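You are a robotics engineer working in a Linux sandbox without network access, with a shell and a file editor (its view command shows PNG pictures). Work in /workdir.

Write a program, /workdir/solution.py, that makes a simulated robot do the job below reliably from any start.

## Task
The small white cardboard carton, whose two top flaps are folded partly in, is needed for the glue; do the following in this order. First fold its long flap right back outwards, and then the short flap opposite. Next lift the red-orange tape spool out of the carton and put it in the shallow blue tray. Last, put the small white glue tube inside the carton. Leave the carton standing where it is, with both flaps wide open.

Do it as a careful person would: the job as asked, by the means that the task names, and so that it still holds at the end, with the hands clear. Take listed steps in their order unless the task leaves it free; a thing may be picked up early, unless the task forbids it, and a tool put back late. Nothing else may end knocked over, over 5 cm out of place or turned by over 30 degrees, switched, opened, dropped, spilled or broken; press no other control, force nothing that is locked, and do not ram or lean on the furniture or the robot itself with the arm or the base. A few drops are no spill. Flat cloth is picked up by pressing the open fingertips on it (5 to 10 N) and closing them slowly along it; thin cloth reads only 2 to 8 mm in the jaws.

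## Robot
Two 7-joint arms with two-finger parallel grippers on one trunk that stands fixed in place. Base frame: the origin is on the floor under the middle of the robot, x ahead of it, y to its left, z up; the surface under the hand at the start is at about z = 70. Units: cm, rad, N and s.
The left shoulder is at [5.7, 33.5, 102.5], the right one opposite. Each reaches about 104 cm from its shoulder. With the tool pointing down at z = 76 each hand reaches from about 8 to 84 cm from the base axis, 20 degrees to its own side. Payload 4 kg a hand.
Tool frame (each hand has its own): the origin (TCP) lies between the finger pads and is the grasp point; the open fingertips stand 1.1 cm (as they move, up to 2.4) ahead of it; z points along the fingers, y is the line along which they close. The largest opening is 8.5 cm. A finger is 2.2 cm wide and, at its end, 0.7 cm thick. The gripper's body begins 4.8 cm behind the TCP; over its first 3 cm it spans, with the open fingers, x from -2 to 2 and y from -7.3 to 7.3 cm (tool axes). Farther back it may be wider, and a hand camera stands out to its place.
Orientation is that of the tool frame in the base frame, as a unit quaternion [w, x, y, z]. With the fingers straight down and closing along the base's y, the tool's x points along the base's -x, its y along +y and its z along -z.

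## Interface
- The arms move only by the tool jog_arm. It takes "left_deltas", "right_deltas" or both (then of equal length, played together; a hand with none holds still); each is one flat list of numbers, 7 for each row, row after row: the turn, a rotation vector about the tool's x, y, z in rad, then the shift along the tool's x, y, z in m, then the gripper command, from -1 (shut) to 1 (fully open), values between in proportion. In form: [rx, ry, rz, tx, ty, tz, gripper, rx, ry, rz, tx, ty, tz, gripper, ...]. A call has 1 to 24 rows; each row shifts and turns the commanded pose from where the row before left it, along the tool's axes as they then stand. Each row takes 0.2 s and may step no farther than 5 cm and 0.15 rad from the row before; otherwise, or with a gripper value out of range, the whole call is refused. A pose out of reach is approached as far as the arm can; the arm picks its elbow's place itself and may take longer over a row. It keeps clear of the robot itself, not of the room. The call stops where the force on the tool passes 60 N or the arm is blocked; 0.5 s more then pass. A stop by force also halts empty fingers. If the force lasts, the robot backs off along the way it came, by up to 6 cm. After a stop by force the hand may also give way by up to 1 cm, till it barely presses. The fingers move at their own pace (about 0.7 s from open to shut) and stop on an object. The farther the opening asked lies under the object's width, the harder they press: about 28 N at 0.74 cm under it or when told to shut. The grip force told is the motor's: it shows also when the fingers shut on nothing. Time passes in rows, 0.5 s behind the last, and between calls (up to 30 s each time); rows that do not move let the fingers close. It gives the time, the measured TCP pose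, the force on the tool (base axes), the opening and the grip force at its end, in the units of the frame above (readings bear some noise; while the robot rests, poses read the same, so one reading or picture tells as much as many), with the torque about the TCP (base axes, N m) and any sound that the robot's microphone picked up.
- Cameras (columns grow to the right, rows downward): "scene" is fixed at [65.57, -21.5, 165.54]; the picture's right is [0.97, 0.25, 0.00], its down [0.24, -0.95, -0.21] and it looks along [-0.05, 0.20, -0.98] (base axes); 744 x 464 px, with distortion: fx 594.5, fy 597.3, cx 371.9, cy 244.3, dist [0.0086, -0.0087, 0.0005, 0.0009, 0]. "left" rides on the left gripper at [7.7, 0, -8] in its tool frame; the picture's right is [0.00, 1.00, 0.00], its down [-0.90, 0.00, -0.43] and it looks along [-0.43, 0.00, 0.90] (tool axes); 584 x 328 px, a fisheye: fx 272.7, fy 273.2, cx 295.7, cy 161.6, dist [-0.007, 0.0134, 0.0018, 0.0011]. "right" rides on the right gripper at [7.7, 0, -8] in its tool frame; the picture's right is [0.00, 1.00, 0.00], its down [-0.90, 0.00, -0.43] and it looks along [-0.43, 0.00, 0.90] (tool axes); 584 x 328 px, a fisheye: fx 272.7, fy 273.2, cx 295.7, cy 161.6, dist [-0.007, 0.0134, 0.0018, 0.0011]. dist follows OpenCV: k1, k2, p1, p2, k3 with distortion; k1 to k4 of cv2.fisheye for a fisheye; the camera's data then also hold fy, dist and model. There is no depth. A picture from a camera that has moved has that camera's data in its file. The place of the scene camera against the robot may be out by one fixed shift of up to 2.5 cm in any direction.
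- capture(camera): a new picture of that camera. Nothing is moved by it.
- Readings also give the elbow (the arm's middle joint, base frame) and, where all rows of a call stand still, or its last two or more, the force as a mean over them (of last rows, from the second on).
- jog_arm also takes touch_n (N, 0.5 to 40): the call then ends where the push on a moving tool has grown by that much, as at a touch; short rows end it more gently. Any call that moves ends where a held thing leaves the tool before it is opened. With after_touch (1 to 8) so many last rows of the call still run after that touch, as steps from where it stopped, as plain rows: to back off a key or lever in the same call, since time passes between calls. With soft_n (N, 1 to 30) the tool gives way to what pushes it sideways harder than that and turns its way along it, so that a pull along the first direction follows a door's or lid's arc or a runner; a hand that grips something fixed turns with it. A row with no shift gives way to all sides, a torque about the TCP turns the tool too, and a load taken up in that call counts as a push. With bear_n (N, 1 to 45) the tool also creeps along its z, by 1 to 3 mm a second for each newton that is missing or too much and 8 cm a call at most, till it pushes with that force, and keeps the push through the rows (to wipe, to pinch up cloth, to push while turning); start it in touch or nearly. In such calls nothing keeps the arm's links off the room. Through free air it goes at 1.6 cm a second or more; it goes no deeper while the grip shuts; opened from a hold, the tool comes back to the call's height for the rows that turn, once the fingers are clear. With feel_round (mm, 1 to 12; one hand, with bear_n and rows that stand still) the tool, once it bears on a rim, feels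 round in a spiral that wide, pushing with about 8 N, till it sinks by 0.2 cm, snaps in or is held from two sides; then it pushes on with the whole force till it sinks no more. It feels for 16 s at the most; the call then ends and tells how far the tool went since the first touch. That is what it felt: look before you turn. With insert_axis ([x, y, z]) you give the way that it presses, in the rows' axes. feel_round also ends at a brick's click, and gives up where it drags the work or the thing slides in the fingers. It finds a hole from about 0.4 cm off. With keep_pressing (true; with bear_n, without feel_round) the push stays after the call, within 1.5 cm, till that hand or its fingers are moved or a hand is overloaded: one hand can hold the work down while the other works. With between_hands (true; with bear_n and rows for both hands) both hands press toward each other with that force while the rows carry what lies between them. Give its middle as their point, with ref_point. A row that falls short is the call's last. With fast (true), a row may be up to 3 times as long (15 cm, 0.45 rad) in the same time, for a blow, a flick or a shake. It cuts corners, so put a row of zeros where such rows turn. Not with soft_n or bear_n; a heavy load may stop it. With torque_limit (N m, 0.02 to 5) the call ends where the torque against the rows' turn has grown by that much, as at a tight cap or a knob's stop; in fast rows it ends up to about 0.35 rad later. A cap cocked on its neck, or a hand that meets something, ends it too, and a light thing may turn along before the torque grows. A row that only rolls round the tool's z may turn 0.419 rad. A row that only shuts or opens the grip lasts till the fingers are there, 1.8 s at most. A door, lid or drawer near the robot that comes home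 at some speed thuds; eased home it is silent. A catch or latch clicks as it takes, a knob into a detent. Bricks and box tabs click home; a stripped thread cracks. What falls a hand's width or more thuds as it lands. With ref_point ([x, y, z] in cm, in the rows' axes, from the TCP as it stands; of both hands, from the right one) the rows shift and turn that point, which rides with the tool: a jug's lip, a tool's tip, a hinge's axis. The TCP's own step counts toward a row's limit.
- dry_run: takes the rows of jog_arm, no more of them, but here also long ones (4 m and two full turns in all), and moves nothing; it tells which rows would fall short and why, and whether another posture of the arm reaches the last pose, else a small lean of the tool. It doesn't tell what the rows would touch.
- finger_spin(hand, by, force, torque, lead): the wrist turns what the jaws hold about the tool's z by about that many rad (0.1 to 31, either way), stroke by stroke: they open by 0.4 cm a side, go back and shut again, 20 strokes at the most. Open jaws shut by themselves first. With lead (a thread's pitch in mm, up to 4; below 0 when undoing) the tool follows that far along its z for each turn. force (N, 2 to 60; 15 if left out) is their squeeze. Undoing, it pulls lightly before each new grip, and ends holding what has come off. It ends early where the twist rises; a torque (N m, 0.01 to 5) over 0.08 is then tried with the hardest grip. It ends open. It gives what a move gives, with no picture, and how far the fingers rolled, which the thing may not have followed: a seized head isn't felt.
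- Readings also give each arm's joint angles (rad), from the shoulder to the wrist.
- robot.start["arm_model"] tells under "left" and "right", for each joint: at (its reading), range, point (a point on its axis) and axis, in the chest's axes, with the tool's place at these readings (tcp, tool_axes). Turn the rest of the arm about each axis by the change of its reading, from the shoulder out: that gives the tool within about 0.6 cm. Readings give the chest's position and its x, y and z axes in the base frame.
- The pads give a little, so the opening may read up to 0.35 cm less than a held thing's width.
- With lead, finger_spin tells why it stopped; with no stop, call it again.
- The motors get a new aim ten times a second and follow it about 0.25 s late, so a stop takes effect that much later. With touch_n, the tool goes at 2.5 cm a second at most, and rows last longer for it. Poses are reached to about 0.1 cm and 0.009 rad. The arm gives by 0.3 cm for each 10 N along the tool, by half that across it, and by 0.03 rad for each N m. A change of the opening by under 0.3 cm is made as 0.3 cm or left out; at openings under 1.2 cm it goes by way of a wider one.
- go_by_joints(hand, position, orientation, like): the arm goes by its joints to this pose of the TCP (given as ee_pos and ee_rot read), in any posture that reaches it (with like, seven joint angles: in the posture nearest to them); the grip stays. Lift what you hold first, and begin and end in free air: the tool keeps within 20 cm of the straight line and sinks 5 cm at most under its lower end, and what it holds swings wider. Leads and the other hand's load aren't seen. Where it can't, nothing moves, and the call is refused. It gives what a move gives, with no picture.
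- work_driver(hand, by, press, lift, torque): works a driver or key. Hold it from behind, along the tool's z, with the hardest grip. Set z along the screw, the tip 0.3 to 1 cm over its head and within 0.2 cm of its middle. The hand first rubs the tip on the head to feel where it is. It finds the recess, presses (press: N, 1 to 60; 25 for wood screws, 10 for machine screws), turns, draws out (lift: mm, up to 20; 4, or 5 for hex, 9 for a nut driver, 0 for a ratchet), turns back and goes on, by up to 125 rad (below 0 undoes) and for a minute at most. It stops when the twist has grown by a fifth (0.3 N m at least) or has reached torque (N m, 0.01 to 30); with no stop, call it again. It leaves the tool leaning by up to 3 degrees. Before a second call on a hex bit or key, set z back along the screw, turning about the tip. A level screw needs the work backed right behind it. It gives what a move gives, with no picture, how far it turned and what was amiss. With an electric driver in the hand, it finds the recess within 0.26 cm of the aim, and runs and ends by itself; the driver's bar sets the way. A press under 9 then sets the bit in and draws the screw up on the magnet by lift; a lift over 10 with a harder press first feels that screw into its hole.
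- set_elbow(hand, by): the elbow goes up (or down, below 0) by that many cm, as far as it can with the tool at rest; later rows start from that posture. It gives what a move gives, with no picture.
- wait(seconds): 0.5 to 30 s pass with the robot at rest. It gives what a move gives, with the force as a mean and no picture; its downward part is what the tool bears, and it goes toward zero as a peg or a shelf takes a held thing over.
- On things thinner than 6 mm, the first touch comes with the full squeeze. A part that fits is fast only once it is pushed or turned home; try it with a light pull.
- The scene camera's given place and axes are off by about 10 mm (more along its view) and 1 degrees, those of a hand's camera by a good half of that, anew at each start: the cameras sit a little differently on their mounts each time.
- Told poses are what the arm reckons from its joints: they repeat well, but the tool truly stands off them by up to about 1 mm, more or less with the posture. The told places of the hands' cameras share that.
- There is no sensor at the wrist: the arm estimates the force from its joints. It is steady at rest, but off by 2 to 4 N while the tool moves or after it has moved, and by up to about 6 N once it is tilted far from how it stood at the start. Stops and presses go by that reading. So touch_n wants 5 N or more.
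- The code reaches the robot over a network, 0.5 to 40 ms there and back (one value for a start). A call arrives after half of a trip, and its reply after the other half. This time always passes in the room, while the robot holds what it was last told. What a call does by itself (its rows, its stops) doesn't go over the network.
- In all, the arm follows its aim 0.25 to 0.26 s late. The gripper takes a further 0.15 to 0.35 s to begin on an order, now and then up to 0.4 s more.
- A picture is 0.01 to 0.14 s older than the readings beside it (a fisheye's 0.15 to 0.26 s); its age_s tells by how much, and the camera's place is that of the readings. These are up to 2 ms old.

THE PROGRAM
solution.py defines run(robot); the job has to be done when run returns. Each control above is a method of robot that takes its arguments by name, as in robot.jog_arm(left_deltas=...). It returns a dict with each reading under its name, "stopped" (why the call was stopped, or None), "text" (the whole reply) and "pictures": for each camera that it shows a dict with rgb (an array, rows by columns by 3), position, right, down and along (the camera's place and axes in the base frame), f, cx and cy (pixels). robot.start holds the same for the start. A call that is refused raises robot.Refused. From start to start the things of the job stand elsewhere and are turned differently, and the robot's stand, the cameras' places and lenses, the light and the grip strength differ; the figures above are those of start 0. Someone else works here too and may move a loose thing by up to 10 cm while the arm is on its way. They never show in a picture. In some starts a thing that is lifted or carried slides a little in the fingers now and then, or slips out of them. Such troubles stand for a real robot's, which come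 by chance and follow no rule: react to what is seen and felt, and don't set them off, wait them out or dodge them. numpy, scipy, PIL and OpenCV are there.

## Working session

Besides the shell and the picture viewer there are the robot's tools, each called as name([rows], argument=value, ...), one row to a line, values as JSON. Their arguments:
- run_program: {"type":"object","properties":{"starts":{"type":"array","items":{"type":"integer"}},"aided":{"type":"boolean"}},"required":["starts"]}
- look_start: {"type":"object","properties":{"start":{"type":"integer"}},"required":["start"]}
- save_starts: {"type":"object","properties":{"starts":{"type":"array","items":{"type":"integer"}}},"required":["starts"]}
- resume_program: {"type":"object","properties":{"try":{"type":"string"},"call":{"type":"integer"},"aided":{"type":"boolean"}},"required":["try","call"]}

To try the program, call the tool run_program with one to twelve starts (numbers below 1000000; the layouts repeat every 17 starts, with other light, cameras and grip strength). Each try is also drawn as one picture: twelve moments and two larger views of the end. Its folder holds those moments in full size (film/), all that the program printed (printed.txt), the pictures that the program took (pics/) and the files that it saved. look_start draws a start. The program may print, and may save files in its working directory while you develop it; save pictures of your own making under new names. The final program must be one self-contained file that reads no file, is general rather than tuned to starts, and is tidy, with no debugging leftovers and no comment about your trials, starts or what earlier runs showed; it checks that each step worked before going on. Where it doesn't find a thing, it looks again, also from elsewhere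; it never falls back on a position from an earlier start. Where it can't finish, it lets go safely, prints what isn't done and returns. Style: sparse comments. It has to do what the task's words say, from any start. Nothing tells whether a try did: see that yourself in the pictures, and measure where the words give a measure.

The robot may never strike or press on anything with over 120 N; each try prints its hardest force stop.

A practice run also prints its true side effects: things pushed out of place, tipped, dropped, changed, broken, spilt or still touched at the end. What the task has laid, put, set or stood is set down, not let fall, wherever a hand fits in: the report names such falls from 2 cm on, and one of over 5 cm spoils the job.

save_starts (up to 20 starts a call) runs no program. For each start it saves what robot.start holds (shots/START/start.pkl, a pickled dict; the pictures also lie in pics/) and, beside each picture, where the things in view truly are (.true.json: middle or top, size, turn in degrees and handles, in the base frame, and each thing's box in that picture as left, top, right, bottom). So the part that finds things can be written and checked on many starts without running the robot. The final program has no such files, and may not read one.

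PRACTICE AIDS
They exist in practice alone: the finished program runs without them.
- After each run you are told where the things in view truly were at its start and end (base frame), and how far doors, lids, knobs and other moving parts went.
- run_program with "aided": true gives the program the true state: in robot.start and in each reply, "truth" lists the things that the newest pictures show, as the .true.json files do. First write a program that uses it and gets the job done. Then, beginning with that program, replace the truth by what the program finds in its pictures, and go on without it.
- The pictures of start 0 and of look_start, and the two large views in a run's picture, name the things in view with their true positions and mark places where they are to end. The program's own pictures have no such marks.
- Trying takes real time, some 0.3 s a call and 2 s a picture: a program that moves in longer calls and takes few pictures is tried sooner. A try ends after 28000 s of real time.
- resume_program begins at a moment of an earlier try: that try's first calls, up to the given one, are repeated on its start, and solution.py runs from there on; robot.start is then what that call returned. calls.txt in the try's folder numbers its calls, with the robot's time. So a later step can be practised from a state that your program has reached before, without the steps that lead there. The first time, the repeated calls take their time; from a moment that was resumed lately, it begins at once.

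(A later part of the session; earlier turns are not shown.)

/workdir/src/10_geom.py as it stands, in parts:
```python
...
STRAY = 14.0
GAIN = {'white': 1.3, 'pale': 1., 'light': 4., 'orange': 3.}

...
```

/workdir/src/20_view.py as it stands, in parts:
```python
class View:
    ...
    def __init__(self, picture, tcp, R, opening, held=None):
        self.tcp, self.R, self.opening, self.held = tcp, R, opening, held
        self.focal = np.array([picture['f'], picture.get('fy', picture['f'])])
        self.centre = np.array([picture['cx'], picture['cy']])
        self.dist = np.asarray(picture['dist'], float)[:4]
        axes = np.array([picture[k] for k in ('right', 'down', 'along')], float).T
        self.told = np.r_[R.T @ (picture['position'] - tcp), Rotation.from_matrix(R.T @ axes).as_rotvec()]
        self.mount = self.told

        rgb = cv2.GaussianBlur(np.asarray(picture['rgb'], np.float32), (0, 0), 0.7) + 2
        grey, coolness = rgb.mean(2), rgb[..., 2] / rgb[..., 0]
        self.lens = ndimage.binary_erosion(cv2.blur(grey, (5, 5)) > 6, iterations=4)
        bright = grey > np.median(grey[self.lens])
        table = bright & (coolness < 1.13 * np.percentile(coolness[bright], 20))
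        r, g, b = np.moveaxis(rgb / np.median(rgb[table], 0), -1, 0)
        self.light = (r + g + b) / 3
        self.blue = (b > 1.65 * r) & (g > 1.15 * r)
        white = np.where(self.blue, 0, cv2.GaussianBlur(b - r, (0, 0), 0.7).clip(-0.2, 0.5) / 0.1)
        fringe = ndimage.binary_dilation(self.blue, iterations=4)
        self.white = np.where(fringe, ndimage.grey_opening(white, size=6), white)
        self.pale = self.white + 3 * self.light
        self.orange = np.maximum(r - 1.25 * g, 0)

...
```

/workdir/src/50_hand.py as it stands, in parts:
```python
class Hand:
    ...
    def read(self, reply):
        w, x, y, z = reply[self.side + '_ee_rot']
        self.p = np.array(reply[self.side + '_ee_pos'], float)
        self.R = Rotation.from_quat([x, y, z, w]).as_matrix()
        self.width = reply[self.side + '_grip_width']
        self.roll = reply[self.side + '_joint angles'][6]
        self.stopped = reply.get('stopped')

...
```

```bash
cd /workdir && cat src/30_things.py src/40_find.py
```

```text
@dataclass
class Thing:
    """A pose; p is the middle of a spool or tube, and of the underside of a carton or tray."""
    p: np.ndarray
    R: np.ndarray
    flaps: np.ndarray = field(default_factory=lambda: np.zeros(2))
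    match: float = 0.

    @property
    def axis(self):
        return self.R[:, 0]

    @property
    def across(self):
        return self.R[:, 1]

    @property
    def yaw(self):
        return azimuth(self.axis)

    def world(self, points):
        return self.p + np.asarray(points) @ self.R.T

    def local(self, points):
        return (points - self.p) @ self.R

    def nudged(self, d):
        return Thing(self.world(d[:3]), self.R @ turn(d[3:6]), self.flaps + d[6:])


def flap_direction(k, angle):
    return np.array([0, FLAP_SIDE[k] * np.cos(angle), np.sin(angle)])


def rectangle(half_x, half_y, z):
    return np.array([(half_x, half_y, z), (-half_x, half_y, z), (-half_x, -half_y, z), (half_x, -half_y, z)])


def carton_faces(carton):
    """The corners of the floor, the four walls and the two flaps."""
    low, high = (rectangle(BOX_L / 2, BOX_W / 2, z) for z in (0, BOX_H))
    faces = [low] + [[low[k - 1], low[k], high[k], high[k - 1]] for k in range(4)]
    for k in (0, 1):
        a, b = high[2 * k:2 * k + 2]
        reach, taper = FLAP_LENGTH[k] * flap_direction(k, carton.flaps[k]), FLAP_TAPER[k] * unit(b - a)
        faces.append([a, b, b + reach - taper, a + reach + taper])
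    return np.array(faces)


def first_hit(faces, eye, points):
    """Where the rays from the eye through the points first meet a face, as a share of the way."""
    corners, rays = faces - eye, points - eye
    sides = np.einsum('nk,fck->nfc', rays, np.cross(corners, np.roll(corners, -1, 1)))
    normal = np.cross(faces[:, 1] - faces[:, 0], faces[:, 3] - faces[:, 0])
    t = np.sum(corners[:, 0] * normal, 1) / (rays @ normal.T + 1e-9)
    return np.where((t > 0) & (np.all(sides >= 0, 2) | np.all(sides <= 0, 2)), t, np.inf).min(1)


def border(corners, count=12):
    return np.vstack([along_edge(a, b, count) for a, b in zip(corners, np.roll(corners, -1, 0))])


def carton_outline(carton, eye):
    """(channel, edges, seen) for the silhouette and for the inner rim."""
    faces = carton_faces(carton)
    edges = np.vstack([border(face) for face in faces[1:]])
    points = edges[:, :3]
    side = 0.2 * unit(np.cross(points - eye, edges[:, 3:]))
    inward = 1. * np.isfinite(first_hit(faces, eye, points + side)) - np.isfinite(first_hit(faces, eye, points - side))
    edges[:, 3:] *= inward[:, None]
    rim = border(rectangle(*MOUTH))
    open_above = np.minimum(first_hit(faces, eye, rim[:, :3]), first_hit(faces, eye, rim[:, :3] * (0.85, 0.8, 1))) > 0.995
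    return [('white', edges, (inward != 0) & (first_hit(faces, eye, points) > 0.99)), ('light', rim, open_above)]


def spool_outline(spool, eye):
    """The two circles of the flange that faces the eye; the spool's z is its axis."""
    face = np.copysign(1, eye[2])
    out = np.array([heading(a) for a in np.arange(0, 2 * np.pi, np.pi / 18)])
    edges = np.vstack([np.hstack([r * out + face * SPOOL_H / 2 * UP, s * face * np.cross(out, UP)])
                       for r, s in ((SPOOL_R, 1), (HOLE_R, -1))])
    return [('orange', edges, np.ones(len(edges), bool))]


def tube_outline(tube, eye, roll):
    """The tube's x runs from the crimp to the nozzle; roll is the crimp's turn out of the level."""
    side, crimp = unit(np.cross(X, -eye)), np.array([0, np.cos(roll), np.sin(roll)])
    facing = crimp @ side
    x = np.r_[np.linspace(-2.8, 1.2, 9), 1.8, 2.0, 2.35, 2.5, 2.65, 2.8, 2.95]
    wide, thin = (np.interp(x, TUBE_STATIONS, radii) for radii in TUBE_RADII)
    spine, out = np.outer(x, X), np.outer(np.hypot(wide * facing, thin * np.sqrt(1.001 - facing ** 2)), side)
    edges = [np.hstack([spine + s * out, 0 * spine + s * X]) for s in (1, -1)]
    edges += [along_edge(x * X + (y + 0.04) * side, x * X + (y - 0.04) * side, count, 0)
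              for x, y, count in ((3.12, 0, 4), (1.57, 0.46, 2), (1.57, -0.46, 2))]
    half = np.copysign(0.5, facing) * crimp
    edges = np.vstack(edges + [along_edge(-3.17 * X - half, -3.17 * X + half, 6, 0)])
    return [('pale', edges, (edges[:, 0] > -3) | (abs(facing) > 0.5))]


def seen_edges(view, thing, outline):
    parts = []
    for channel, edges, visible in outline(thing, thing.local(view.eye)):
        uv, normal = pixels_and_normals(lambda p: view.project(thing.world(p)), edges)
        parts.append((getattr(view, channel) * GAIN[channel], uv, normal, visible * (sample(view.clear, uv) > 0.9)))
    return parts


def agreement(view, thing, outline):
    """The share of the outline that the picture shows, where at least two thirds should be in sight."""
    matched = seen = 0
    for image, uv, normal, weight in seen_edges(view, thing, outline):
        miss, height = nearest_rise(image, uv, normal, 3)
        matched += np.sum(weight * (abs(miss) < 1.6) * np.clip(2 * height - 0.4, 0, 1))
        seen += weight.sum()
    visible = sum(part[2].sum() for part in outline(thing, thing.local(view.eye)))
    return matched / max(seen, 0.66 * visible, 1)


def fit(views, thing, outline, sigma, spans=(8, 5, 3, 2, 2)):
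    """sigma: how far the thing may be off along and about its own axes, and at its two flaps."""
    def model(d):
        return [part for v in views for part in seen_edges(v, thing.nudged(d), outline)]
    thing = thing.nudged(refine(model, np.zeros(8), sigma, spans))
    return replace(thing, match=np.mean([agreement(v, thing, outline) for v in views]))


def best_shift(view, thing, outline, reach, cell):
    """The level shift at which the outline's first part best parts inside from outside, and its score."""
    channel, edges, seen = outline(thing, thing.local(view.eye))[0]
    shifts = lattice(*[np.arange(-reach, reach + 0.01, cell)] * 2, [0]).reshape(-1, 3)
    edges = edges[seen][::1 + seen.sum() // 60]
    normal = pixels_and_normals(lambda p: view.project(thing.world(p)), edges)[1]
    uv = view.project(thing.world(edges[:, :3]) + shifts[:, None])
    gap = 0.8 * cell * view.focal[0] / np.linalg.norm(view.eye - thing.p) * normal
    image = getattr(view, channel)
    rise = (sample(image, uv + gap) - sample(image, uv - gap)).clip(-1, 1.5) * sample(view.clear, uv)
    score = rise.mean(1)
    return score.max(), replace(thing, p=thing.p + shifts[np.argmax(score)])


def rectangles(grid, image, length, width, margin, count, pool, near, within):
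    """The places and turns at which a rectangle stands out most from what is beside it."""
    cell = grid[1, 0, 0] - grid[0, 0, 0]
    n = int((np.hypot(length, width) / 2 + 2 * margin) / cell) + 1
    offsets = lattice(*[np.arange(-n, n + 1) * cell] * 2, [0])[:, :, 0]
    yaws, scores = rad(np.arange(0, 180, 7.5)), []
    for yaw in yaws:
        u, v = offsets @ heading(yaw), offsets @ heading(yaw + np.pi / 2)
        along, across = abs(u) < length / 2, abs(v) < width / 2
        zones = [along & across] + [inside & (abs(s * w - half - 0.7 * margin) < margin / 2) for s in (1, -1)
                                    for w, half, inside in ((u, length / 2, across), (v, width / 2, along))]
        means = [cv2.filter2D(image, -1, np.float32(z / z.sum()), borderType=cv2.BORDER_CONSTANT) for z in zones]
        scores.append(means[0] - pool(means[1:], 0))
    best, found = np.where(apart(grid, near) < within, np.max(scores, 0), -np.inf), []
    for _ in range(count):
        i, j = np.unravel_index(np.argmax(best), best.shape)
        found.append(Thing(grid[i, j], turn(yaws[np.argmax([s[i, j] for s in scores])] * UP), match=best[i, j]))
        best[apart(grid, grid[i, j]) < 0.7 * length] = -np.inf
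    return found


def find_tray(view):
    grid, blue = view.from_above(2. * view.blue - 1, 0.75 * TRAY_H, 0.5)
    tray = rectangles(grid, blue, TRAY_L, TRAY_W, 2., 1, np.mean, view.tcp, 60)[0]
    inside = np.all(abs(tray.local(grid)[..., :2]) < (TRAY_L / 2 - 1, TRAY_W / 2 - 1), -1)
    seen = blue[inside][abs(blue[inside]) > 0.9]
    if len(seen) > 0.3 * inside.sum() and np.mean(seen > 0) > 0.7:
        return replace(tray, p=at_height(tray.p, 0), match=len(seen) / inside.sum())


def fit_carton(view, carton):
    return fit([view], carton, carton_outline, [1, 1, 0, 0, 0, 0.1, 0.05, 0.05])


def with_best_flaps(view, carton):
    """Each flap at the angle whose outline the picture shows best."""
    def score(c):
        return sum(np.sum(seen * ((sample(image, uv + 2.5 * n) - sample(image, uv - 2.5 * n)).clip(0, 1) - 0.6))
                   for image, uv, n, seen in seen_edges(view, c, carton_outline))
    for k in (0, 1):
        options = [np.where(np.arange(2) == k, a, carton.flaps) for a in rad(np.arange(0, 176, 4))]
        carton = max((replace(carton, flaps=f) for f in options), key=score)
    return carton


def find_carton(view, flaps, near=None, any_way=False):
    """The best fit for the carton with flaps at about these angles; tried first where it was last seen."""
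    def settled(carton, reach, cell):
        return fit_carton(view, best_shift(view, carton, carton_outline, reach, cell)[1])

    def best():
        return max(found, key=lambda c: c.match * (apart(c.p, middle) < within))
    found, yaws = [], rad(np.arange(0, 360, 10))
    middle, within = (view.tcp, 38) if near is None else (near.p, STRAY)
    if not any_way:
        found, yaws = [settled(replace(near, flaps=flaps), 1.5, 0.5)], near.yaw + rad(np.arange(-70, 71, 10))
        if best().match < 0.85:
            found.append(fit_carton(view, with_best_flaps(view, best())))
    if any_way or best().match < 0.8:
        across = BOX_W + np.maximum(np.cos(flaps), 0) @ FLAP_LENGTH
        grid, white = view.from_above((view.white * (view.light > 0.5)).clip(-0.5, 2), BOX_H, 0.5)
        for spot in rectangles(grid, white, max(0.8 * across, BOX_L), BOX_L, 2., 3, np.mean, middle, within + 3):
            turns = [Thing(at_height(spot.p, 0), turn(a * UP), flaps) for a in yaws]
            ranked = sorted((best_shift(view, c, carton_outline, 5.6, 0.7) for c in turns), key=lambda e: -e[0])
            found += [settled(c, 0.7, 0.35) for _, c in ranked[:4]]
            if best().match > 0.8:
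                break
        if any_way:
            found.append(settled(replace(best(), R=turn(np.pi * UP) @ best().R), 2., 0.4))
        if best().match < 0.85:
            found.append(fit_carton(view, with_best_flaps(view, best())))
    return replace(best(), match=best().match * (apart(best().p, middle) < within))


def fit_tube(view, spot, yaw, roll):
    """The match counts only as far as the tube has plain table round it."""
    slope, outline = (0.57 - 0.65 * np.sin(roll)) / 4.6, partial(tube_outline, roll=roll)
    turns = [Thing(at_height(spot, 0.57 - 1.5 * slope), turn((yaw + a) * UP) @ turn(-slope * Y))
             for a in rad(np.arange(-15, 16, 5))]
    tube = max((best_shift(view, t, outline, 1.65, 0.15) for t in turns), key=lambda e: e[0])[1]
    tube = fit([view], tube, outline, [0.4, 0.2, 0, 0, 0, 0.08, 0, 0], (4, 3, 2))
    uv = view.project(tube.world(border(rectangle(TUBE_L / 2 + 0.8, TUBE_W / 2 + 0.7, 0))[:, :3]))
    white = sample(view.white, uv)
    plain = (sample(view.clear, uv) > 0.9) & (abs(white - np.median(white).clip(-0.8, 0.4)) < 0.8)
    return replace(tube, match=tube.match * plain.mean() ** 2, flaps=np.array([tube.match, np.degrees(roll)]))


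def find_tubes(view, near, within):
    """Tubes lying on the table, the likeliest first."""
    grid, white = view.from_above(view.white.clip(-1.5, 1.5), 0.5, 0.25)
    found = []
    for spot in rectangles(grid, white, TUBE_L - 1.2, TUBE_W - 0.2, 1., 4, np.max, near, within):
        ways = [fit_tube(view, spot.p, spot.yaw + a, roll) for a in (0, np.pi) for roll in rad([0, 55, 90, 125])]
        found.append(max(ways, key=lambda t: t.match))
        if found[-1].match > 0.85:
            break
    return sorted(found, key=lambda t: -t.match)


def tube_inside(view, carton):
    """Whether a bright, yellowish ridge runs along the carton's floor."""
    uv = view.project(carton.world(lattice(np.arange(-2.6, 2.61, 0.1), np.arange(-2.3, 2.31, 0.1), [0.6])[:, :, 0]))
    light = sample(view.light, uv).clip(0.05)
    floor = cv2.GaussianBlur(np.log(light) - sample(view.white, uv) / light / 8, (0, 0), 1.5)
    ridge = floor[:, 7:-7] - np.maximum(floor[:, :-14], floor[:, 14:])
    return np.percentile(ridge.max(1), 70) > 0.12


def resting_spool(p, axis):
    height = SPOOL_R * np.hypot(*axis[:2]) + SPOOL_H / 2 * abs(axis[2])
    level = heading(azimuth(axis) + np.pi / 2)
    return Thing(at_height(p, height + 0.1), np.array([level, np.cross(axis, level), axis]).T)


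def find_spool(view, near, within):
    """The spool, flat or else at any tilt, no farther than `within` from a place."""
    grid, orange = view.from_above(view.orange.clip(0, 0.5), SPOOL_H, 0.25)
    orange = cv2.GaussianBlur(orange, (0, 0), 6) * (apart(grid, near) < within)
    tilts = [UP * np.cos(t) + heading(a) * np.sin(t) for t in rad([25, 50, 70, 90]) for a in rad(np.arange(0, 360, 20))]
    for _ in range(3):
        spot = grid[np.unravel_index(np.argmax(orange), orange.shape)]
        if orange.max() < 0.01:
            return None
        for axes, sigma in (([UP], [1, 1, 0.05, 0, 0, 0, 0, 0]), (tilts, [1, 1, 0.5, 0.3, 0.3, 0, 0, 0])):
            ranked = sorted((best_shift(view, resting_spool(spot, a), spool_outline, 2.4, 0.3) for a in axes),
                            key=lambda e: -e[0])
            spool = max((fit([view], s, spool_outline, sigma, (5, 3, 2, 2)) for _, s in ranked[:5]),
                        key=lambda s: s.match)
            if spool.match > 0.65:
                return spool
        orange[apart(grid, spot) < 5] = 0
```

```bash
cd /workdir && cat src/50_hand.py src/55_plans.py
```

```text
class Hand:
    def __init__(self, robot, side):
        self.robot, self.side = robot, side
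        self.shoulder = SHOULDER[side]
        self.sign = 1 if side == 'left' else -1
        self.read(robot.start)
        self.opening = min(self.width, WIDE)
        self.load = None
        self.mount = None
        self.finger_views = []

    def read(self, reply):
        w, x, y, z = reply[self.side + '_ee_rot']
        self.p = np.array(reply[self.side + '_ee_pos'], float)
        self.R = Rotation.from_quat([x, y, z, w]).as_matrix()
        self.width = reply[self.side + '_grip_width']
        self.roll = reply[self.side + '_joint angles'][6]
        self.stopped = reply.get('stopped')

    @property
    def yaw(self):
        return yaw_and_lean(self.R)[0]

    @property
    def holding(self):
        return self.width > self.opening + 0.25

    def facing(self, p, direction):
        """The yaw that lays the tool's x along a line through p, the camera away from the shoulder."""
        return azimuth(direction * np.copysign(1, direction @ (self.shoulder - p)))

    def stretch(self, p, R):
        return np.linalg.norm(p - HAND_LENGTH * R[:, 2] - self.shoulder, axis=-1).max()

    def leaned(self, points, R, ahead=0., axis=None, limit=STRETCH - 1):
        """R, leaned just so far that the tool's point `ahead` of the TCP reaches all the points."""
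        towards = np.cross(unit(flat(np.reshape(points, (-1, 3)).mean(0) - self.shoulder)), UP)
        axis = towards if axis is None else axis * np.copysign(1, axis @ towards)
        options = [turn(a * axis) @ R for a in rad(np.arange(0, 55, 0.5))]
        needs = np.array([self.stretch(points - ahead * Q[:, 2], Q) for Q in options])
        return options[np.argmin(np.maximum(needs, limit))]

    def jog(self, rows, **options):
        grip = 2 * self.opening / WIDE - 1
        deltas = [float(v) for row in rows for v in (*row, grip)]
        self.read(self.robot.jog_arm(**{self.side + '_deltas': deltas}, **options))

    def follow(self, poses, step=4., **options):
        """Pass through the poses on straight lines; tells whether the last one was reached."""
        rows, aims, p, R = [], [], self.p, self.R
        for q, Q in poses:
            spin = Rotation.from_matrix(R.T @ Q).as_rotvec()
            n = int(max(np.linalg.norm(q - p) / step, np.linalg.norm(spin) / 0.14)) + 1
            for k in range(n):
                rows.append([*spin / n, *(q - p) @ R @ turn(spin * k / n) / n / 100])
                aims.append((p + (q - p) * (k + 1) / n, R @ turn(spin * (k + 1) / n)))
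            p, R = q, Q
        for k in range(0, len(rows), 24):
            self.jog(rows[k:k + 24], **options)
            p, R = aims[k:k + 24][-1]
            twist = Rotation.from_matrix(self.R.T @ R).magnitude()
            if self.stopped or np.linalg.norm(self.p - p) > 0.8 or twist > 0.06:
                return False
        return True

    def go(self, p, R=None, step=4., **options):
        return self.follow([(p, self.R if R is None else R)], step, **options)

    def settle(self, p, R):
        for _ in range(3):
            if np.linalg.norm(self.p - p) < 0.07 and Rotation.from_matrix(self.R.T @ R).magnitude() < 0.01:
                return True
            self.go(p, R, step=1.)
        return np.linalg.norm(self.p - p) < 0.2

    def glide(self, p, R, step=4.):
        """A straight move in free air that turns the way the last joint allows and leans as the reach needs."""
        (yaw, lean), (new_yaw, new_lean) = yaw_and_lean(self.R), yaw_and_lean(R)
        forearm = azimuth(p - HAND_LENGTH * R[:, 2] - self.shoulder) - self.sign * 0.2
        change = wrap(new_yaw - yaw)
        change += 2 * np.pi * np.round((wrap(new_yaw - forearm - np.pi) + self.sign * self.roll - change) / (2 * np.pi))
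        n = int(max(np.linalg.norm(p - self.p) / step, (abs(change) + np.linalg.norm(new_lean - lean)) / 0.13)) + 1
        poses = [(self.p + (p - self.p) * t, tool(yaw + change * t, lean + (new_lean - lean) * t))
                 for t in np.arange(1, n) / n]
        return self.follow([(q, self.leaned(q, Q, limit=STRETCH)) for q, Q in poses] + [(p, R)], step + 0.1)

    def travel(self, p, R):
        """Go with an empty hand over whatever stands on the table."""
        if np.linalg.norm(flat(p - self.p)) > 8 or abs(wrap(yaw_and_lean(R)[0] - self.yaw)) > 0.6:
            for q, Q in ((self.p, self.R), (p, R)):
                if q[2] < TABLE + CRUISE - 1:
                    above = at_height(q, CRUISE)
                    self.glide(above, self.leaned(above, Q))
        if not (self.glide(p, R) or self.glide(p, R) or self.by_joints(p, R)):
            raise Failed(f'the {self.side} hand cannot get to {np.round(p)}')

    def by_joints(self, p, R):
        above = at_height(p, max(p[2] - TABLE, CRUISE + 6))
        x, y, z, w = Rotation.from_matrix(self.leaned(above, R)).as_quat()
        self.rise(CRUISE + 6)
        try:
            self.read(self.robot.go_by_joints(hand=self.side, position=above.tolist(), orientation=[w, x, y, z]))
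        except self.robot.Refused:
            return False
        return self.glide(p, R)

    def rise(self, height):
        above = at_height(self.p, max(height, self.p[2] - TABLE))
        return self.go(above, self.leaned(above, self.R, limit=STRETCH), step=3.)

    def grip(self, opening):
        self.opening = float(np.clip(opening, 0, WIDE))
        self.jog([[0] * 6])

    def press(self, p, step=0.3):
        """Move slowly to p, unless something is touched first."""
        return self.go(p, step=step, touch_n=6)

    def look(self):
        self.read(self.robot.wait(seconds=0.5))
        picture = self.robot.capture(camera=self.side)['pictures'][self.side]
        view = View(picture, self.p, self.R, min(self.width, WIDE), self.load)
        if self.width > WIDE - 0.15 and len(self.finger_views) < 5:
            self.finger_views.append(view)
            self.mount = calibrate(self.finger_views)
        view.mount = view.told if self.mount is None else self.mount
        return view

    def look_at(self, target, yaw, distance):
        R = self.leaned(target, tool(yaw), distance)
        self.opening = WIDE
        self.travel(target - distance * R[:, 2], R)
        return self.look()

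    def park(self):
        home = np.array([42., 42. * self.sign, TABLE + 28])
        if np.linalg.norm(self.p - home) > 2:
            self.travel(home, tool(self.sign * np.pi / 2))


def fold_path(hand, carton, k):
    """The tool's turn, and the places by which the shut fingertips sweep a flap outwards."""
    out, length = FLAP_SIDE[k] * carton.across, FLAP_LENGTH[k]
    hinge = carton.p + out * BOX_W / 2 + UP * BOX_H
    tip, depth = tip_ahead(0), 0.55 + 0.11 * length
    R = hand.leaned(hinge + length * np.array([out, UP, 0.8 * UP - 0.8 * out]), tool(hand.facing(carton.p, out)), tip)
    corners = lattice([-1.1, 1.1], [-0.62, 0.62], [tip]).reshape(-1, 3) @ R.T
    finger = unit(R[:, 2] - carton.axis * (R[:, 2] @ carton.axis))
    path = []
    for a in np.linspace(carton.flaps[k], FOLDED_OUT, 18):
        radial, normal = out * np.cos(a) + UP * np.sin(a), out * np.sin(a) - UP * np.cos(a)
        if finger @ normal > 0:
            p = hinge + (length - depth) * radial - corners[np.argmax(corners @ normal)]
        else:
            p = hinge + length * radial + depth * finger - corners[np.argmax(corners @ out)]
        path.append(p - carton.axis * ((p + tip * R[:, 2] - hinge) @ carton.axis))
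    return R, [path[0] - 0.7 * out] + path


def astride_spool(hand, carton):
    """The tool's turn for the gaps between the spool and the carton's end walls, and the arm's stretch there."""
    R, tip = tool(hand.facing(carton.p, carton.across)), carton.p + 1.5 * UP
    R = hand.leaned(tip, R, tip_ahead(4.5), R[:, 1], STRETCH)
    return R, hand.stretch(tip - tip_ahead(4.5) * R[:, 2], R)


def clearance(obstacles, tip, R, opening):
    """How far the obstacles stay from the gripper as it comes down along its z."""
    x, y, z = ((obstacles - tip) @ R).T
    half_width = np.interp(-z, [3.8, 4, 6.5, 7], [1.1, 1.4, 1.4, 2])
    half_span = opening / 2 + np.interp(-z, [0, 0.6, 3.8, 4.5, 7], [0.65, 1.35, 1.35, 3, 5])
    return np.max([abs(x) - half_width, abs(y) - half_span, z], 0).min()


def best_grasp(hand, obstacles, options, opening):
    """Of (tip, R, cost) options, the one with room round it and with the least lean."""
    def cost(option):
        tip, R, extra = option
        room = min(clearance(obstacles, tip, R, opening), 0.7)
        return extra + lean_sine(R) + 2 * abs(R[2, 1]) - room
    reached = [(tip, hand.leaned(tip, R, tip_ahead(opening), limit=STRETCH - 0.3), extra) for tip, R, extra in options]
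    return min(reached, key=cost)[:2]


def spool_grasps(hand, spool):
    towards = azimuth(hand.shoulder - spool.p)
    yaws = towards + rad(np.arange(-90, 90, 10)) if spool.R[2, 2] > 0.97 else [hand.facing(spool.p, np.cross(spool.axis, UP))]
    return [(spool.p - 0.2 * UP, tool(yaw), 0.1 * abs(wrap(yaw - towards))) for yaw in yaws]


def tube_grasps(hand, tube):
    R = tool(hand.facing(tube.p, tube.axis))
    return [(at_height(tube.world(shift * X), 0.2 + abs(roll)), R @ turn(roll * X), 0.25 * abs(shift))
            for shift in np.arange(-1.2, 1.21, 0.4) for roll in rad([0, -6, 6, -12, 12])]


def way_in(carton, hand, start):
    """Places that lead from start to over the carton by its near end, over neither flap."""
    x, y, _ = carton.local(start)
    end = np.copysign(BOX_L / 2 + 3.5, carton.local(hand.shoulder)[0])
    reach = BOX_W / 2 + np.array(FLAP_LENGTH) + 2.5
    corner = [carton.world([end, np.clip(y, -reach[1], reach[0]), 0])] if x / end < 1 else []
    return corner + [carton.world([end, 0, 0])]
```

```bash
cd /workdir && cat src/60_job.py; cat dev/wrap.py
```

```text
class Job:
    def __init__(self, robot):
        self.hands = Hand(robot, 'left'), Hand(robot, 'right')
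        self.carton = self.tray = None
        self.flaps = np.array([FOLDED_IN, FOLDED_IN])
        self.first_views = []

    def use(self, hand):
        for other in self.hands:
            if other is not hand:
                other.park()
        return hand

    def hand_for(self, p):
        return self.use(min(self.hands, key=lambda hand: apart(hand.shoulder, p)))

    def hand_for_carton(self, carton):
        def effort(hand):
            R, stretch = astride_spool(hand, carton)
            return max(stretch, STRETCH) + 0.1 * lean_sine(R) + 0.02 * hand.sign
        return self.use(min(self.hands, key=effort))

    def overviews(self):
        yield from self.first_views
        for post in POSTS[2:] + POSTS[:2]:
            place = at_height(post, 0)
            yield self.hand_for(place).look_at(place, np.pi, 28)

    def search(self, name, hints, look_closely, last=None):
        """Look where a thing should be, then wherever a view of the whole table suggests."""
        places = (hint for view in self.overviews() for hint in hints(view))
        for place in chain([] if last is None else [last], places):
            if min(apart(hand.shoulder, place.p) for hand in self.hands) < 90:
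                found = look_closely(place)
                if found is not None:
                    return found
        raise Failed(f'the {name} was not found')

    def survey(self):
        self.first_views = [hand.look_at(at_height(post, 0), np.pi, 28) for hand, post in zip(self.hands, POSTS)]
        for view in self.overviews():
            self.see_tray(view, 0.75)
            if self.tray is not None:
                break
        else:
            raise Failed('the tray was not found')
        self.search_carton()

    def see_tray(self, view, share):
        tray = find_tray(view)
        if tray is not None and tray.match > share:
            self.tray = tray

    def see_carton(self, view):
        carton = find_carton(view, self.flaps, self.carton)
        if carton.match < 0.6:
            return False
        self.carton, self.flaps = carton, carton.flaps
        return True

    def search_carton(self):
        def hints(view):
            return [c for c in [find_carton(view, self.flaps)] if c.match > 0.45]

        def look_closely(hint):
            hand = self.hand_for_carton(hint)
            view = hand.look_at(hint.p + 4 * UP, hand.facing(hint.p, hint.axis), 14)
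            return view if self.see_carton(view) else None
        last, self.carton = self.carton, None
        return self.search('carton', hints, look_closely, last)

    def look_at_carton(self, hand, yaw):
        view = hand.look_at(self.carton.p + 4 * UP, yaw, 11)
        return view if self.see_carton(view) else self.search_carton()

    def obstacles(self):
        rims = [self.carton.world(border(face, 20)[:, :3]) for face in carton_faces(self.carton)]
        return np.vstack(rims + [self.tray.world(border(rectangle(TRAY_L / 2, TRAY_W / 2, TRAY_H), 40)[:, :3])])

    def fold(self, k):
        for _ in range(5):
            if self.flaps[k] < WIDE_OPEN:
                return
            carton, hand = self.carton, self.hand_for_carton(self.carton)
            R, path = fold_path(hand, carton, k)
            hand.opening = 0.
            hand.travel(path[0] + 3.5 * UP, R)
            seen = find_carton(hand.look(), self.flaps, carton)
            if seen.match < 0.45 or apart(seen.p, carton.p) > 1:
                hand.rise(15)
                self.search_carton()
                continue
            if hand.press(path[0], 0.5) and hand.follow([(p, R) for p in path[1:]]):
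                self.flaps = np.where(np.arange(2) == k, FOLDED_OUT, self.flaps)
            hand.rise(14)
            self.look_at_carton(hand, hand.yaw)
        if self.flaps[k] > WIDE_OPEN:
            raise Failed(f'the {FLAP_NAME[k]} does not stay folded back')

    def open_flaps(self):
        self.fold(0)
        self.fold(1)

    def in_carton(self, p):
        return np.all(abs(self.carton.local(p)[:2]) < MOUTH[:2])

    def in_tray(self, spool):
        settled = not 0.3 < abs(spool.R[2, 2]) < 0.95
        return settled and np.all(abs(self.tray.local(spool.p)[:2]) < (TRAY_L / 2 - 2, TRAY_W / 2 - 2))

    def locate_spool(self, hand, near):
        def hints(view):
            return [s for s in [find_spool(view, at_height((70, 0), 0), 70)] if s is not None]

        def look_closely(hint):
            for yaw, distance in ((hand.yaw, 13), (np.pi, 20)):
                view = self.use(hand).look_at(at_height(hint.p, 3), yaw, distance)
                spool = find_spool(view, hint.p, distance + 3)
                if spool is not None:
                    self.see_tray(view, 0.5)
                    return spool
        return self.search('spool', hints, look_closely, Thing(near, np.eye(3)))

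    def spool_from_carton(self):
        carton, hand = self.carton, self.hand_for_carton(self.carton)
        R, stretch = astride_spool(hand, carton)
        if stretch > STRETCH + 0.4:
            raise Failed('the spool in the carton is out of reach')
        lift = lean_sine(R)

        def at(height):
            return self.carton.p + height * UP + 1.7 * flat(R[:, 2]) - tip_ahead(4.5) * R[:, 2]
        hand.opening = WIDE
        hand.travel(at(7.5), R)
        view = hand.look()
        if not self.see_carton(view):
            self.search_carton()
        spool = find_spool(view, self.carton.p, 4)
        if spool is None or apart(carton.p, self.carton.p) > 1 or abs(wrap(carton.yaw - self.carton.yaw)) > 0.06:
            return hand, None
        R = turn(wrap(self.carton.yaw - carton.yaw) * UP) @ R
        hand.grip(3.85)
        hand.settle(at(5.2 + 1.1 * lift), R)
        if hand.press(at(2.95 + 1.1 * lift)):
            hand.grip(4.55)
            hand.press(at(1.25 + 0.9 * lift), 0.25)
            if hand.p[2] < at(1.9 + 0.9 * lift)[2]:
                hand.grip(3.6)
        if not 4 < hand.width < 4.5 or not hand.holding:
            hand.grip(3.85)
            hand.go(at(8), step=1.5)
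            return hand, None
        return hand, replace(spool, p=at_height(self.carton.p + self.carton.across * self.carton.local(spool.p)[1], 1.4))

    def spool_from_table(self, spool):
        hand = self.hand_for(spool.p)
        tip, R = best_grasp(hand, self.obstacles(), spool_grasps(hand, spool), 5.3)
        hand.opening = WIDE
        hand.travel(tip - 8.5 * R[:, 2], R)
        seen = find_spool(hand.look(), spool.p, 4)
        if seen is None or apart(seen.p, spool.p) > 1:
            return hand, None
        p = tip + seen.p - spool.p - tip_ahead(4.5) * R[:, 2] + 1.1 * lean_sine(R) * UP
        hand.grip(5.3)
        hand.settle(p - 4 * R[:, 2], R)
        hand.press(p, 0.4)
        if np.linalg.norm(hand.p - p) < 0.8:
            hand.grip(3.6)
        if not (hand.holding and 4 < hand.width < 4.8):
            hand.grip(5.3)
            hand.go(p - 7 * R[:, 2], step=1.5)
            return hand, None
        return hand, seen

    def carry(self, hand, poses):
        """Tells whether the load is still in the fingers."""
        for p, R in poses:
            if not hand.glide(p, R, 2.5):
                hand.grip(hand.opening)
                if not hand.holding:
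                    return False
                if not hand.glide(p, R, 1.5):
                    raise Failed(f'the {hand.side} hand cannot carry its load to {np.round(p)}')
        return hand.holding

    def spool_to_tray(self, hand, spool):
        """Gives the place where the spool left the fingers."""
        grasp, start, R = (spool.p - hand.p) @ hand.R, hand.p, hand.R
        hand.load = lattice([-2.4, 2.4], [-2.3, 2.3], [0, 3.8]).reshape(-1, 3)

        def over_tray():
            to_hand = unit(flat(hand.shoulder - self.tray.p))
            place = at_height(self.tray.p, spool.p[2] - TABLE + 0.1)
            Q = R
            if lean_sine(R) > 0.05:
                Q = turn(wrap(azimuth(-to_hand) - azimuth(R[:, 2])) * UP) @ R
            if hand.stretch(place - Q @ grasp, Q) > STRETCH:
                place += self.tray.axis * 3.5 * (to_hand @ self.tray.axis)
            Q = hand.leaned(place, Q, grasp[2], limit=STRETCH - 0.2)
            return place - Q @ grasp + SPOOL_R * np.hypot(*(Q @ R.T)[:2, 2]) * UP, Q
        way = [start + CARRY * UP]
        if self.in_carton(spool.p):
            way += [way[0] + flat(p - spool.p) for p in way_in(self.carton, hand, self.tray.p)[::-1]]
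        poses = [(p, hand.leaned(p, R, limit=STRETCH + 0.3)) for p in way]
        for _ in range(4):
            p, Q = over_tray()
            if not self.carry(hand, poses + [(p + CARRY * UP, Q)]):
                break
            self.see_tray(hand.look(), 0.35)
            poses = []
            if apart(over_tray()[0], p) < 1:
                if self.carry(hand, [(p + 1.4 * UP, Q)]):
                    hand.press(p - 0.4 * UP, 0.25)
                break
        place = hand.p + hand.R @ grasp
        self.let_go(hand, 5.5)
        return place

    def let_go(self, hand, opening):
        hand.load = None
        if hand.holding:
            hand.grip(opening)
        hand.rise(13)

    def move_spool(self):
        hand, spool = self.hand_for_carton(self.carton), self.carton
        for _ in range(8):
            hand, held = self.spool_from_carton() if self.in_carton(spool.p) else self.spool_from_table(spool)
            place = spool.p if held is None else self.spool_to_tray(hand, held)
            spool = self.locate_spool(hand, self.carton.p if held is None and spool is self.carton else place)
            if self.in_tray(spool):
                return
        raise Failed('the spool could not be taken to the tray')

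    def locate_tube(self, last):
        def hints(view):
            return [tube for tube in find_tubes(view) if tube.match > 0.35]

        def look_closely(hint):
            hand = self.hand_for(hint.p)
            for yaw, distance in ((hand.facing(hint.p, hint.axis), 14), (np.pi, 21)):
                view = hand.look_at(at_height(hint.p, 0), yaw, distance)
                for tube in find_tubes(view):
                    if tube.match > 0.5 and apart(tube.p, hint.p) < 16:
                        self.see_carton(view)
                        return tube
        return self.search('glue tube', hints, look_closely, last)

    def pick_tube(self, tube):
        hand = self.hand_for(tube.p)
        view = hand.look_at(tube.p, hand.facing(tube.p, tube.axis), 7.5)
        seen = fit_tube(view, best_shift(view, tube, tube_outline, 0.6, 0.2)[1])
        if seen.match < 0.4:
            return hand, None
        tip, R = best_grasp(hand, self.obstacles(), tube_grasps(hand, seen), 2.2)
        p = tip - tip_ahead(1.2) * R[:, 2] + 1.1 * abs(R[2, 0]) * UP
        hand.grip(2.2)
        hand.settle(p - 4.5 * R[:, 2], R)
        hand.press(p, 0.4)
        if np.linalg.norm(hand.p - p) < 0.35:
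            hand.grip(0.7)
        if not (hand.holding and 0.95 < hand.width < 1.6):
            hand.grip(2.2)
            hand.go(p - 7 * R[:, 2], step=1.5)
            return hand, None
        return hand, seen

    def tube_to_carton(self, hand, tube):
        """Gives the tube as it left the fingers."""
        start, R = hand.p, hand.R
        grasp = (tube.p - start) @ R * (1, 0, 1)
        ends = grasp + np.outer([TUBE_L / 2, -TUBE_L / 2], tube.axis @ R * (1, 0, 1))
        hand.load = lattice(grasp[0] + np.array([-3.5, 3.5]), [-0.8, 0.8], [1.2, 2.6]).reshape(-1, 3)

        def over_carton():
            """The pose for letting go, with the knuckles over the rim, and how far the tube may sink."""
            Q = tool(hand.facing(self.carton.p, self.carton.axis))
            Q = hand.leaned(self.carton.p + UP, Q, grasp[2], self.carton.across, STRETCH - 0.3)
            lowest = min((ends @ Q.T)[:, 2].min() - 0.3, (Q @ grasp)[2] - 0.6)
            height = max(0.25 - lowest, 0.65 + 1.4 * lean_sine(Q) - tip_ahead(1.2) * Q[2, 2])
            return at_height(self.carton.p - Q @ grasp, height), Q, CARRY - height - lowest
        p, Q, rise = over_carton()
        poses = [(start + CARRY * UP, R)]
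        for place in way_in(self.carton, hand, start):
            q = p + rise * UP + flat(place - self.carton.p)
            poses.append((q, hand.leaned(q, Q, limit=STRETCH)))
        for _ in range(4):
            if not self.carry(hand, poses + [(p + rise * UP, Q)]):
                break
            poses, aim = [], p
            if not self.see_carton(hand.look()):
                hand.rise(16)
                self.see_carton(hand.look())
                aim = start
            p, Q, rise = over_carton()
            if apart(p, aim) < 1:
                hand.settle(p + rise * UP, Q)
                hand.press(p)
                hand.grip(1.6)
                hand.go(hand.p + 1.3 * UP, step=0.7)
                hand.grip(0.5)
                break
        else:
            raise Failed('the carton was lost from sight')
        place = Thing(hand.p + hand.R @ grasp, hand.R)
        self.let_go(hand, 1.6)
        return place

    def stow_tube(self):
        tube = None
        for _ in range(8):
            tube = self.locate_tube(tube)
            hand, held = self.pick_tube(tube)
            if held is None:
                continue
            tube = self.tube_to_carton(hand, held)
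            if apart(tube.p, self.carton.p) < 12:
                view = self.look_at_carton(hand, hand.facing(self.carton.p, self.carton.axis))
                if tube_inside(view, self.carton):
                    return
        raise Failed('the glue tube could not be laid in the carton')

    def stand_clear(self):
        for hand in self.hands:
            if hand.load is not None:
                hand.press(at_height(hand.p, tip_ahead(hand.width) + 0.2))
                self.let_go(hand, hand.width + 0.6)
            hand.park()


def run(robot):
    job = Job(robot)
    steps = [('finding the carton and the tray', job.survey),
             ('folding back the long flap', lambda: job.fold(0)),
             ('folding back the short flap', lambda: job.fold(1)),
             ('putting the spool in the tray', job.move_spool),
             ('putting the glue tube in the carton', job.stow_tube),
             ('leaving both flaps wide open', job.open_flaps)]
    try:
        while steps:
            steps[0][1]()
            del steps[0]
        print('The job is done.')
    except (Failed, robot.Refused) as trouble:
        print(f'Stopped: {trouble}. Not done: {"; ".join(name for name, _ in steps)}.')
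    try:
        job.stand_clear()
    except (Failed, robot.Refused) as trouble:
        print(f'The hands are not parked: {trouble}.')


import builtins, pickle, inspect, traceback, time as _time
LOG = []
def dev(*a): builtins.print(*a, file=open('dev.txt', 'a'))
def _where():
    return '/'.join([f.function for f in inspect.stack(0)[2:] if f.function in vars(Job) or f.function == 'look_closely'][::-1][-3:])
class Spy:
    def __init__(s, robot): s.r = robot; s.start = robot.start; s.Refused = robot.Refused; s.last = robot.start; s.n = 0
    def __getattr__(s, k):
        f = getattr(s.r, k)
        def g(**kw):
            r = f(**kw); s.n += 1
            if k == 'capture':
                side = kw['camera']
                LOG.append(dict(side=side, pic=r['pictures'][side], reply={a: b for a, b in s.last.items() if a not in ('pictures', 'truth')}, truth=r.get('truth'), tag=_where()))
                dev('LOOK', len(LOG) - 1, 'call', s.n, s.last['clock'], side, _where(), np.array(s.last[side + '_ee_pos']))
            else:
                s.last = r
                if r.get('stopped'): dev('   STOP call', s.n, _where(), r['stopped'][:90], np.array(r['left_ee_pos']), np.array(r['right_ee_pos']))
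            return r
        return g
def _show(t):
    if isinstance(t, list): return ' | '.join(_show(x) for x in t[:2])
    if not isinstance(t, Thing): return str(t)
    return '%s yaw %.0f tilt %.0f m %.2f' % (t.p, np.degrees(t.yaw), np.degrees(np.arccos(min(1, abs(t.R[2, 2])))), t.match) + (' flaps %s' % np.degrees(t.flaps).round() if t.flaps.any() else '')
def _trace(name):
    f = globals()[name]
    def g(*a, **k):
        r = f(*a, **k); dev('    ', name, _show(r)); return r
    globals()[name] = g
for _n in ('find_carton', 'find_tray', 'find_spool', 'find_tubes', 'tube_inside'): _trace(_n)
_grip = Hand.grip
def _g(h, o):
    _grip(h, o); dev('     grip', o, '->', h.width, h.p, 'lean %.0f' % np.degrees(np.arcsin(min(1, lean_sine(h.R)))))
Hand.grip = _g
_run = run
def run(robot):
    np.set_printoptions(precision=2, suppress=True)
    robot = Spy(robot)
    try: _run(robot)
    except Exception: dev(traceback.format_exc()); raise
    finally:
        dev('END', robot.last['clock'], 'calls', robot.n, 'looks', len(LOG))
        pickle.dump(LOG, open('log.pkl', 'wb'))
```

```bash
cd /workdir && cat dev/lib.py dev/t28.py dev/show.py dev/tail.sh; ls runs | tail -30; ls dev
```

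```text
import glob,pickle,json,os
_src=''.join(open(f).read() for f in sorted(glob.glob('/workdir/src/*.py')))
exec(compile(_src,'sol','exec'))
np.set_printoptions(precision=3,suppress=True,linewidth=200)
def qm(q): return Rotation.from_quat([*q[1:],q[0]]).as_matrix()
def startview(s,h):
    st=pickle.load(open(f'/workdir/shots/{s}/start.pkl','rb'))
    v=View(st['pictures'][h],np.array(st[h+'_ee_pos']),qm(st[h+'_ee_rot']),st[h+'_grip_width']); v.rgb=st['pictures'][h]['rgb']
    return v
def big(v,S=3,g=0.7): return np.ascontiguousarray(cv2.resize((255*(v.rgb/255.)**g).astype(np.uint8),None,fx=S,fy=S,interpolation=cv2.INTER_CUBIC))
def dots(im,uv,col,S=3,r=1):
    for p in np.reshape(uv,(-1,2)):
        if np.all(np.abs(p)<5000): cv2.circle(im,tuple(int(x) for x in np.round((p+.5)*S-.5)),r,col,-1)
def save(im,f='a'): cv2.imwrite(f'/workdir/v/{f}.png',im[:,:,::-1])
def tru(e,name):
    t=e['truth']
    if isinstance(t,dict): t=t.get('things',t)
    for x in t or []:
        if x['name']==name: return x
def load(run,cal=True):
    log=pickle.load(open(f'/workdir/runs/{run}/log.pkl','rb')); out=[]
    cf=f'/workdir/runs/{run}/mounts.pkl'
    cache=pickle.load(open(cf,'rb')) if os.path.exists(cf) and cal!='redo' else None
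    fv={'left':[],'right':[]}; mount={}; told={}; ms=[]
    for k,e in enumerate(log):
        s=e['side']; r=e['reply']
        v=View(e['pic'],np.array(r[s+'_ee_pos']),qm(r[s+'_ee_rot']),min(8.5,r[s+'_grip_width']))
        v.rgb=e['pic']['rgb']; v.e=e; v.tag=e['tag']; v.side=s; v.run=run; v.k=k; v.told=v.mount
        if cache: v.mount=cache[k]
        elif cal:
            told.setdefault(s,v.mount)
            if v.opening>8.35 and len(fv[s])<5:
                fv[s].append(v); mount[s]=calibrate(fv[s])
            v.mount=mount[s]
        ms.append(v.mount); out.append(v)
    if cal and not cache: pickle.dump(ms,open(cf,'wb'))
    return out
RUNS=sorted(p.split('/')[-2] for p in glob.glob('/workdir/runs/*/log.pkl'))

def tcarton(v):
    b,l,f=(tru(v.e,n) for n in('white card box','white box lid','white box flap'))
    if b is None: return None
    return Thing(at_height(b['centre'],0),turn(rad(b['yaw'])*UP),rad([l['now'] if l else 2.,-f['now'] if f else (125. if v.tag in('survey','shut','shut_end','half') else 2.)]),b['centre'][2]-72.1)
def overlay(v,items,S=2):
    im=big(v,S)
    for thing,outline in items:
        if thing is None: continue
        for k,(image,uv,n,seen) in enumerate(seen_edges(v,thing,outline)):
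            dots(im,uv[seen>0],[(255,0,0),(0,255,0)][k],S); dots(im,(uv+2*n)[seen>0],(0,0,255),S,0)
    return im
exec(open('/workdir/dev/lib.py').read())
import time
D=[]
for run in RUNS:
    if run>='012': continue
    for v in load(run):
        if v.tag in('tube_far','tube10','tube6'): v.clear; v.rgb=v.orange=None; D.append((v,tru(v.e,'white glue tube'))); v.e=None
V=load('013_start113')[13:23]
for a,b in ((1.3,0),(1,2),(1,4),(.7,5)):
    rows=[]
    for v,t in D:
        v.pale=a*v.white+b*v.light; t0=time.time()
        T=Thing(np.array(t['centre']),turn(rad(t['yaw'])*UP)); c=find_tubes(v,T.p,3)[0]
        rows.append((*T.local(c.p)[:2],np.degrees(wrap(c.yaw-T.yaw)),c.p[2]-70,c.match,time.time()-t0))
    r=np.array(rows); print(a,b,'mean',r.mean(0),'std',r.std(0),'max',abs(r).max(0),'min match',np.sort(r[:,4])[:3])
    for v in V:
        v.pale=a*v.white+b*v.light; c=find_tubes(v,np.array([74.4,29.2,70]),3)[0]
        print('   (%.2f %.2f %.0f a%.2f r%.0f m%.2f)'%(*c.p[:2],np.degrees(c.yaw),*c.flaps,c.match),end='')
    print()
exec(open('/workdir/dev/lib.py').read())
import sys
V=load(sys.argv[1]); ch=sys.argv[2]; tiles=[]
for k in sys.argv[3:]:
    v=V[int(k)]; im=big(v,1); cv2.putText(im,k,(40,20),0,.6,(255,255,0),2)
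    if ch!='-': im=np.hstack([im,np.dstack([np.clip(100+getattr(v,ch)*60,0,255).astype(np.uint8)]*3)])
    tiles.append(im)
if ch=='-':
    if len(tiles)%2: tiles.append(0*tiles[0])
    tiles=[np.hstack(tiles[i:i+2]) for i in range(0,len(tiles),2)]
save(np.vstack(tiles))
#!/bin/sh
# usage: tail.sh run pattern
sed -n "/$2/,\$p" /workdir/runs/$1/dev.txt | sed 's/stopped in row//; s/the force on the tool changed by as much as was asked; the/TOUCH/; s/search\/look_closely/s/; s/; the commanded pose.*\(\[.*\] \[\)/ \1/' | cut -c1-170
003_start11
004_start9
005_start9
006_start13
007_start9
010_start1
010_start7
011_start0
011_start10
011_start12
011_start15
011_start2
011_start3
011_start30
011_start5
012_start102
012_start103
012_start109
013_start104
013_start105
013_start106
013_start107
013_start108
013_start110
013_start111
013_start112
013_start113
013_start114
013_start115
013_start116
base.py
cam.py
e1.py
e2.py
e3.py
e4.py
e5.py
e6.py
e7.py
fe.py
lib.py
mont.py
motion.py
show.py
t1.py
t10.py
t11.py
t12.py
t13.py
t14.py
t15.py
t16.py
t17.py
t18.py
t19.py
t2.py
t20.py
t21.py
t22.py
t23.py
t24.py
t25.py
t26.py
t27.py
t28.py
t3.py
t4.py
t5.py
t6.py
t7.py
t8.py
t9.py
tail.sh
wrap.py
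```

```bash
cd /workdir && python3 - <<'E'
import re
p='src/10_geom.py'; s=open(p).read(); s=s.replace("'pale': 1., ",""); open(p,'w').write(s)
p='src/20_view.py'; s=open(p).read(); s=s.replace("        self.pale = self.white + 3 * self.light\n",""); open(p,'w').write(s)
p='src/30_things.py'; s=open(p).read(); s=s.replace("('pale', edges","('white', edges"); open(p,'w').write(s)
E
python3 dev/show.py 013_start113 white 14 16 18
```

```text
(no output)
```

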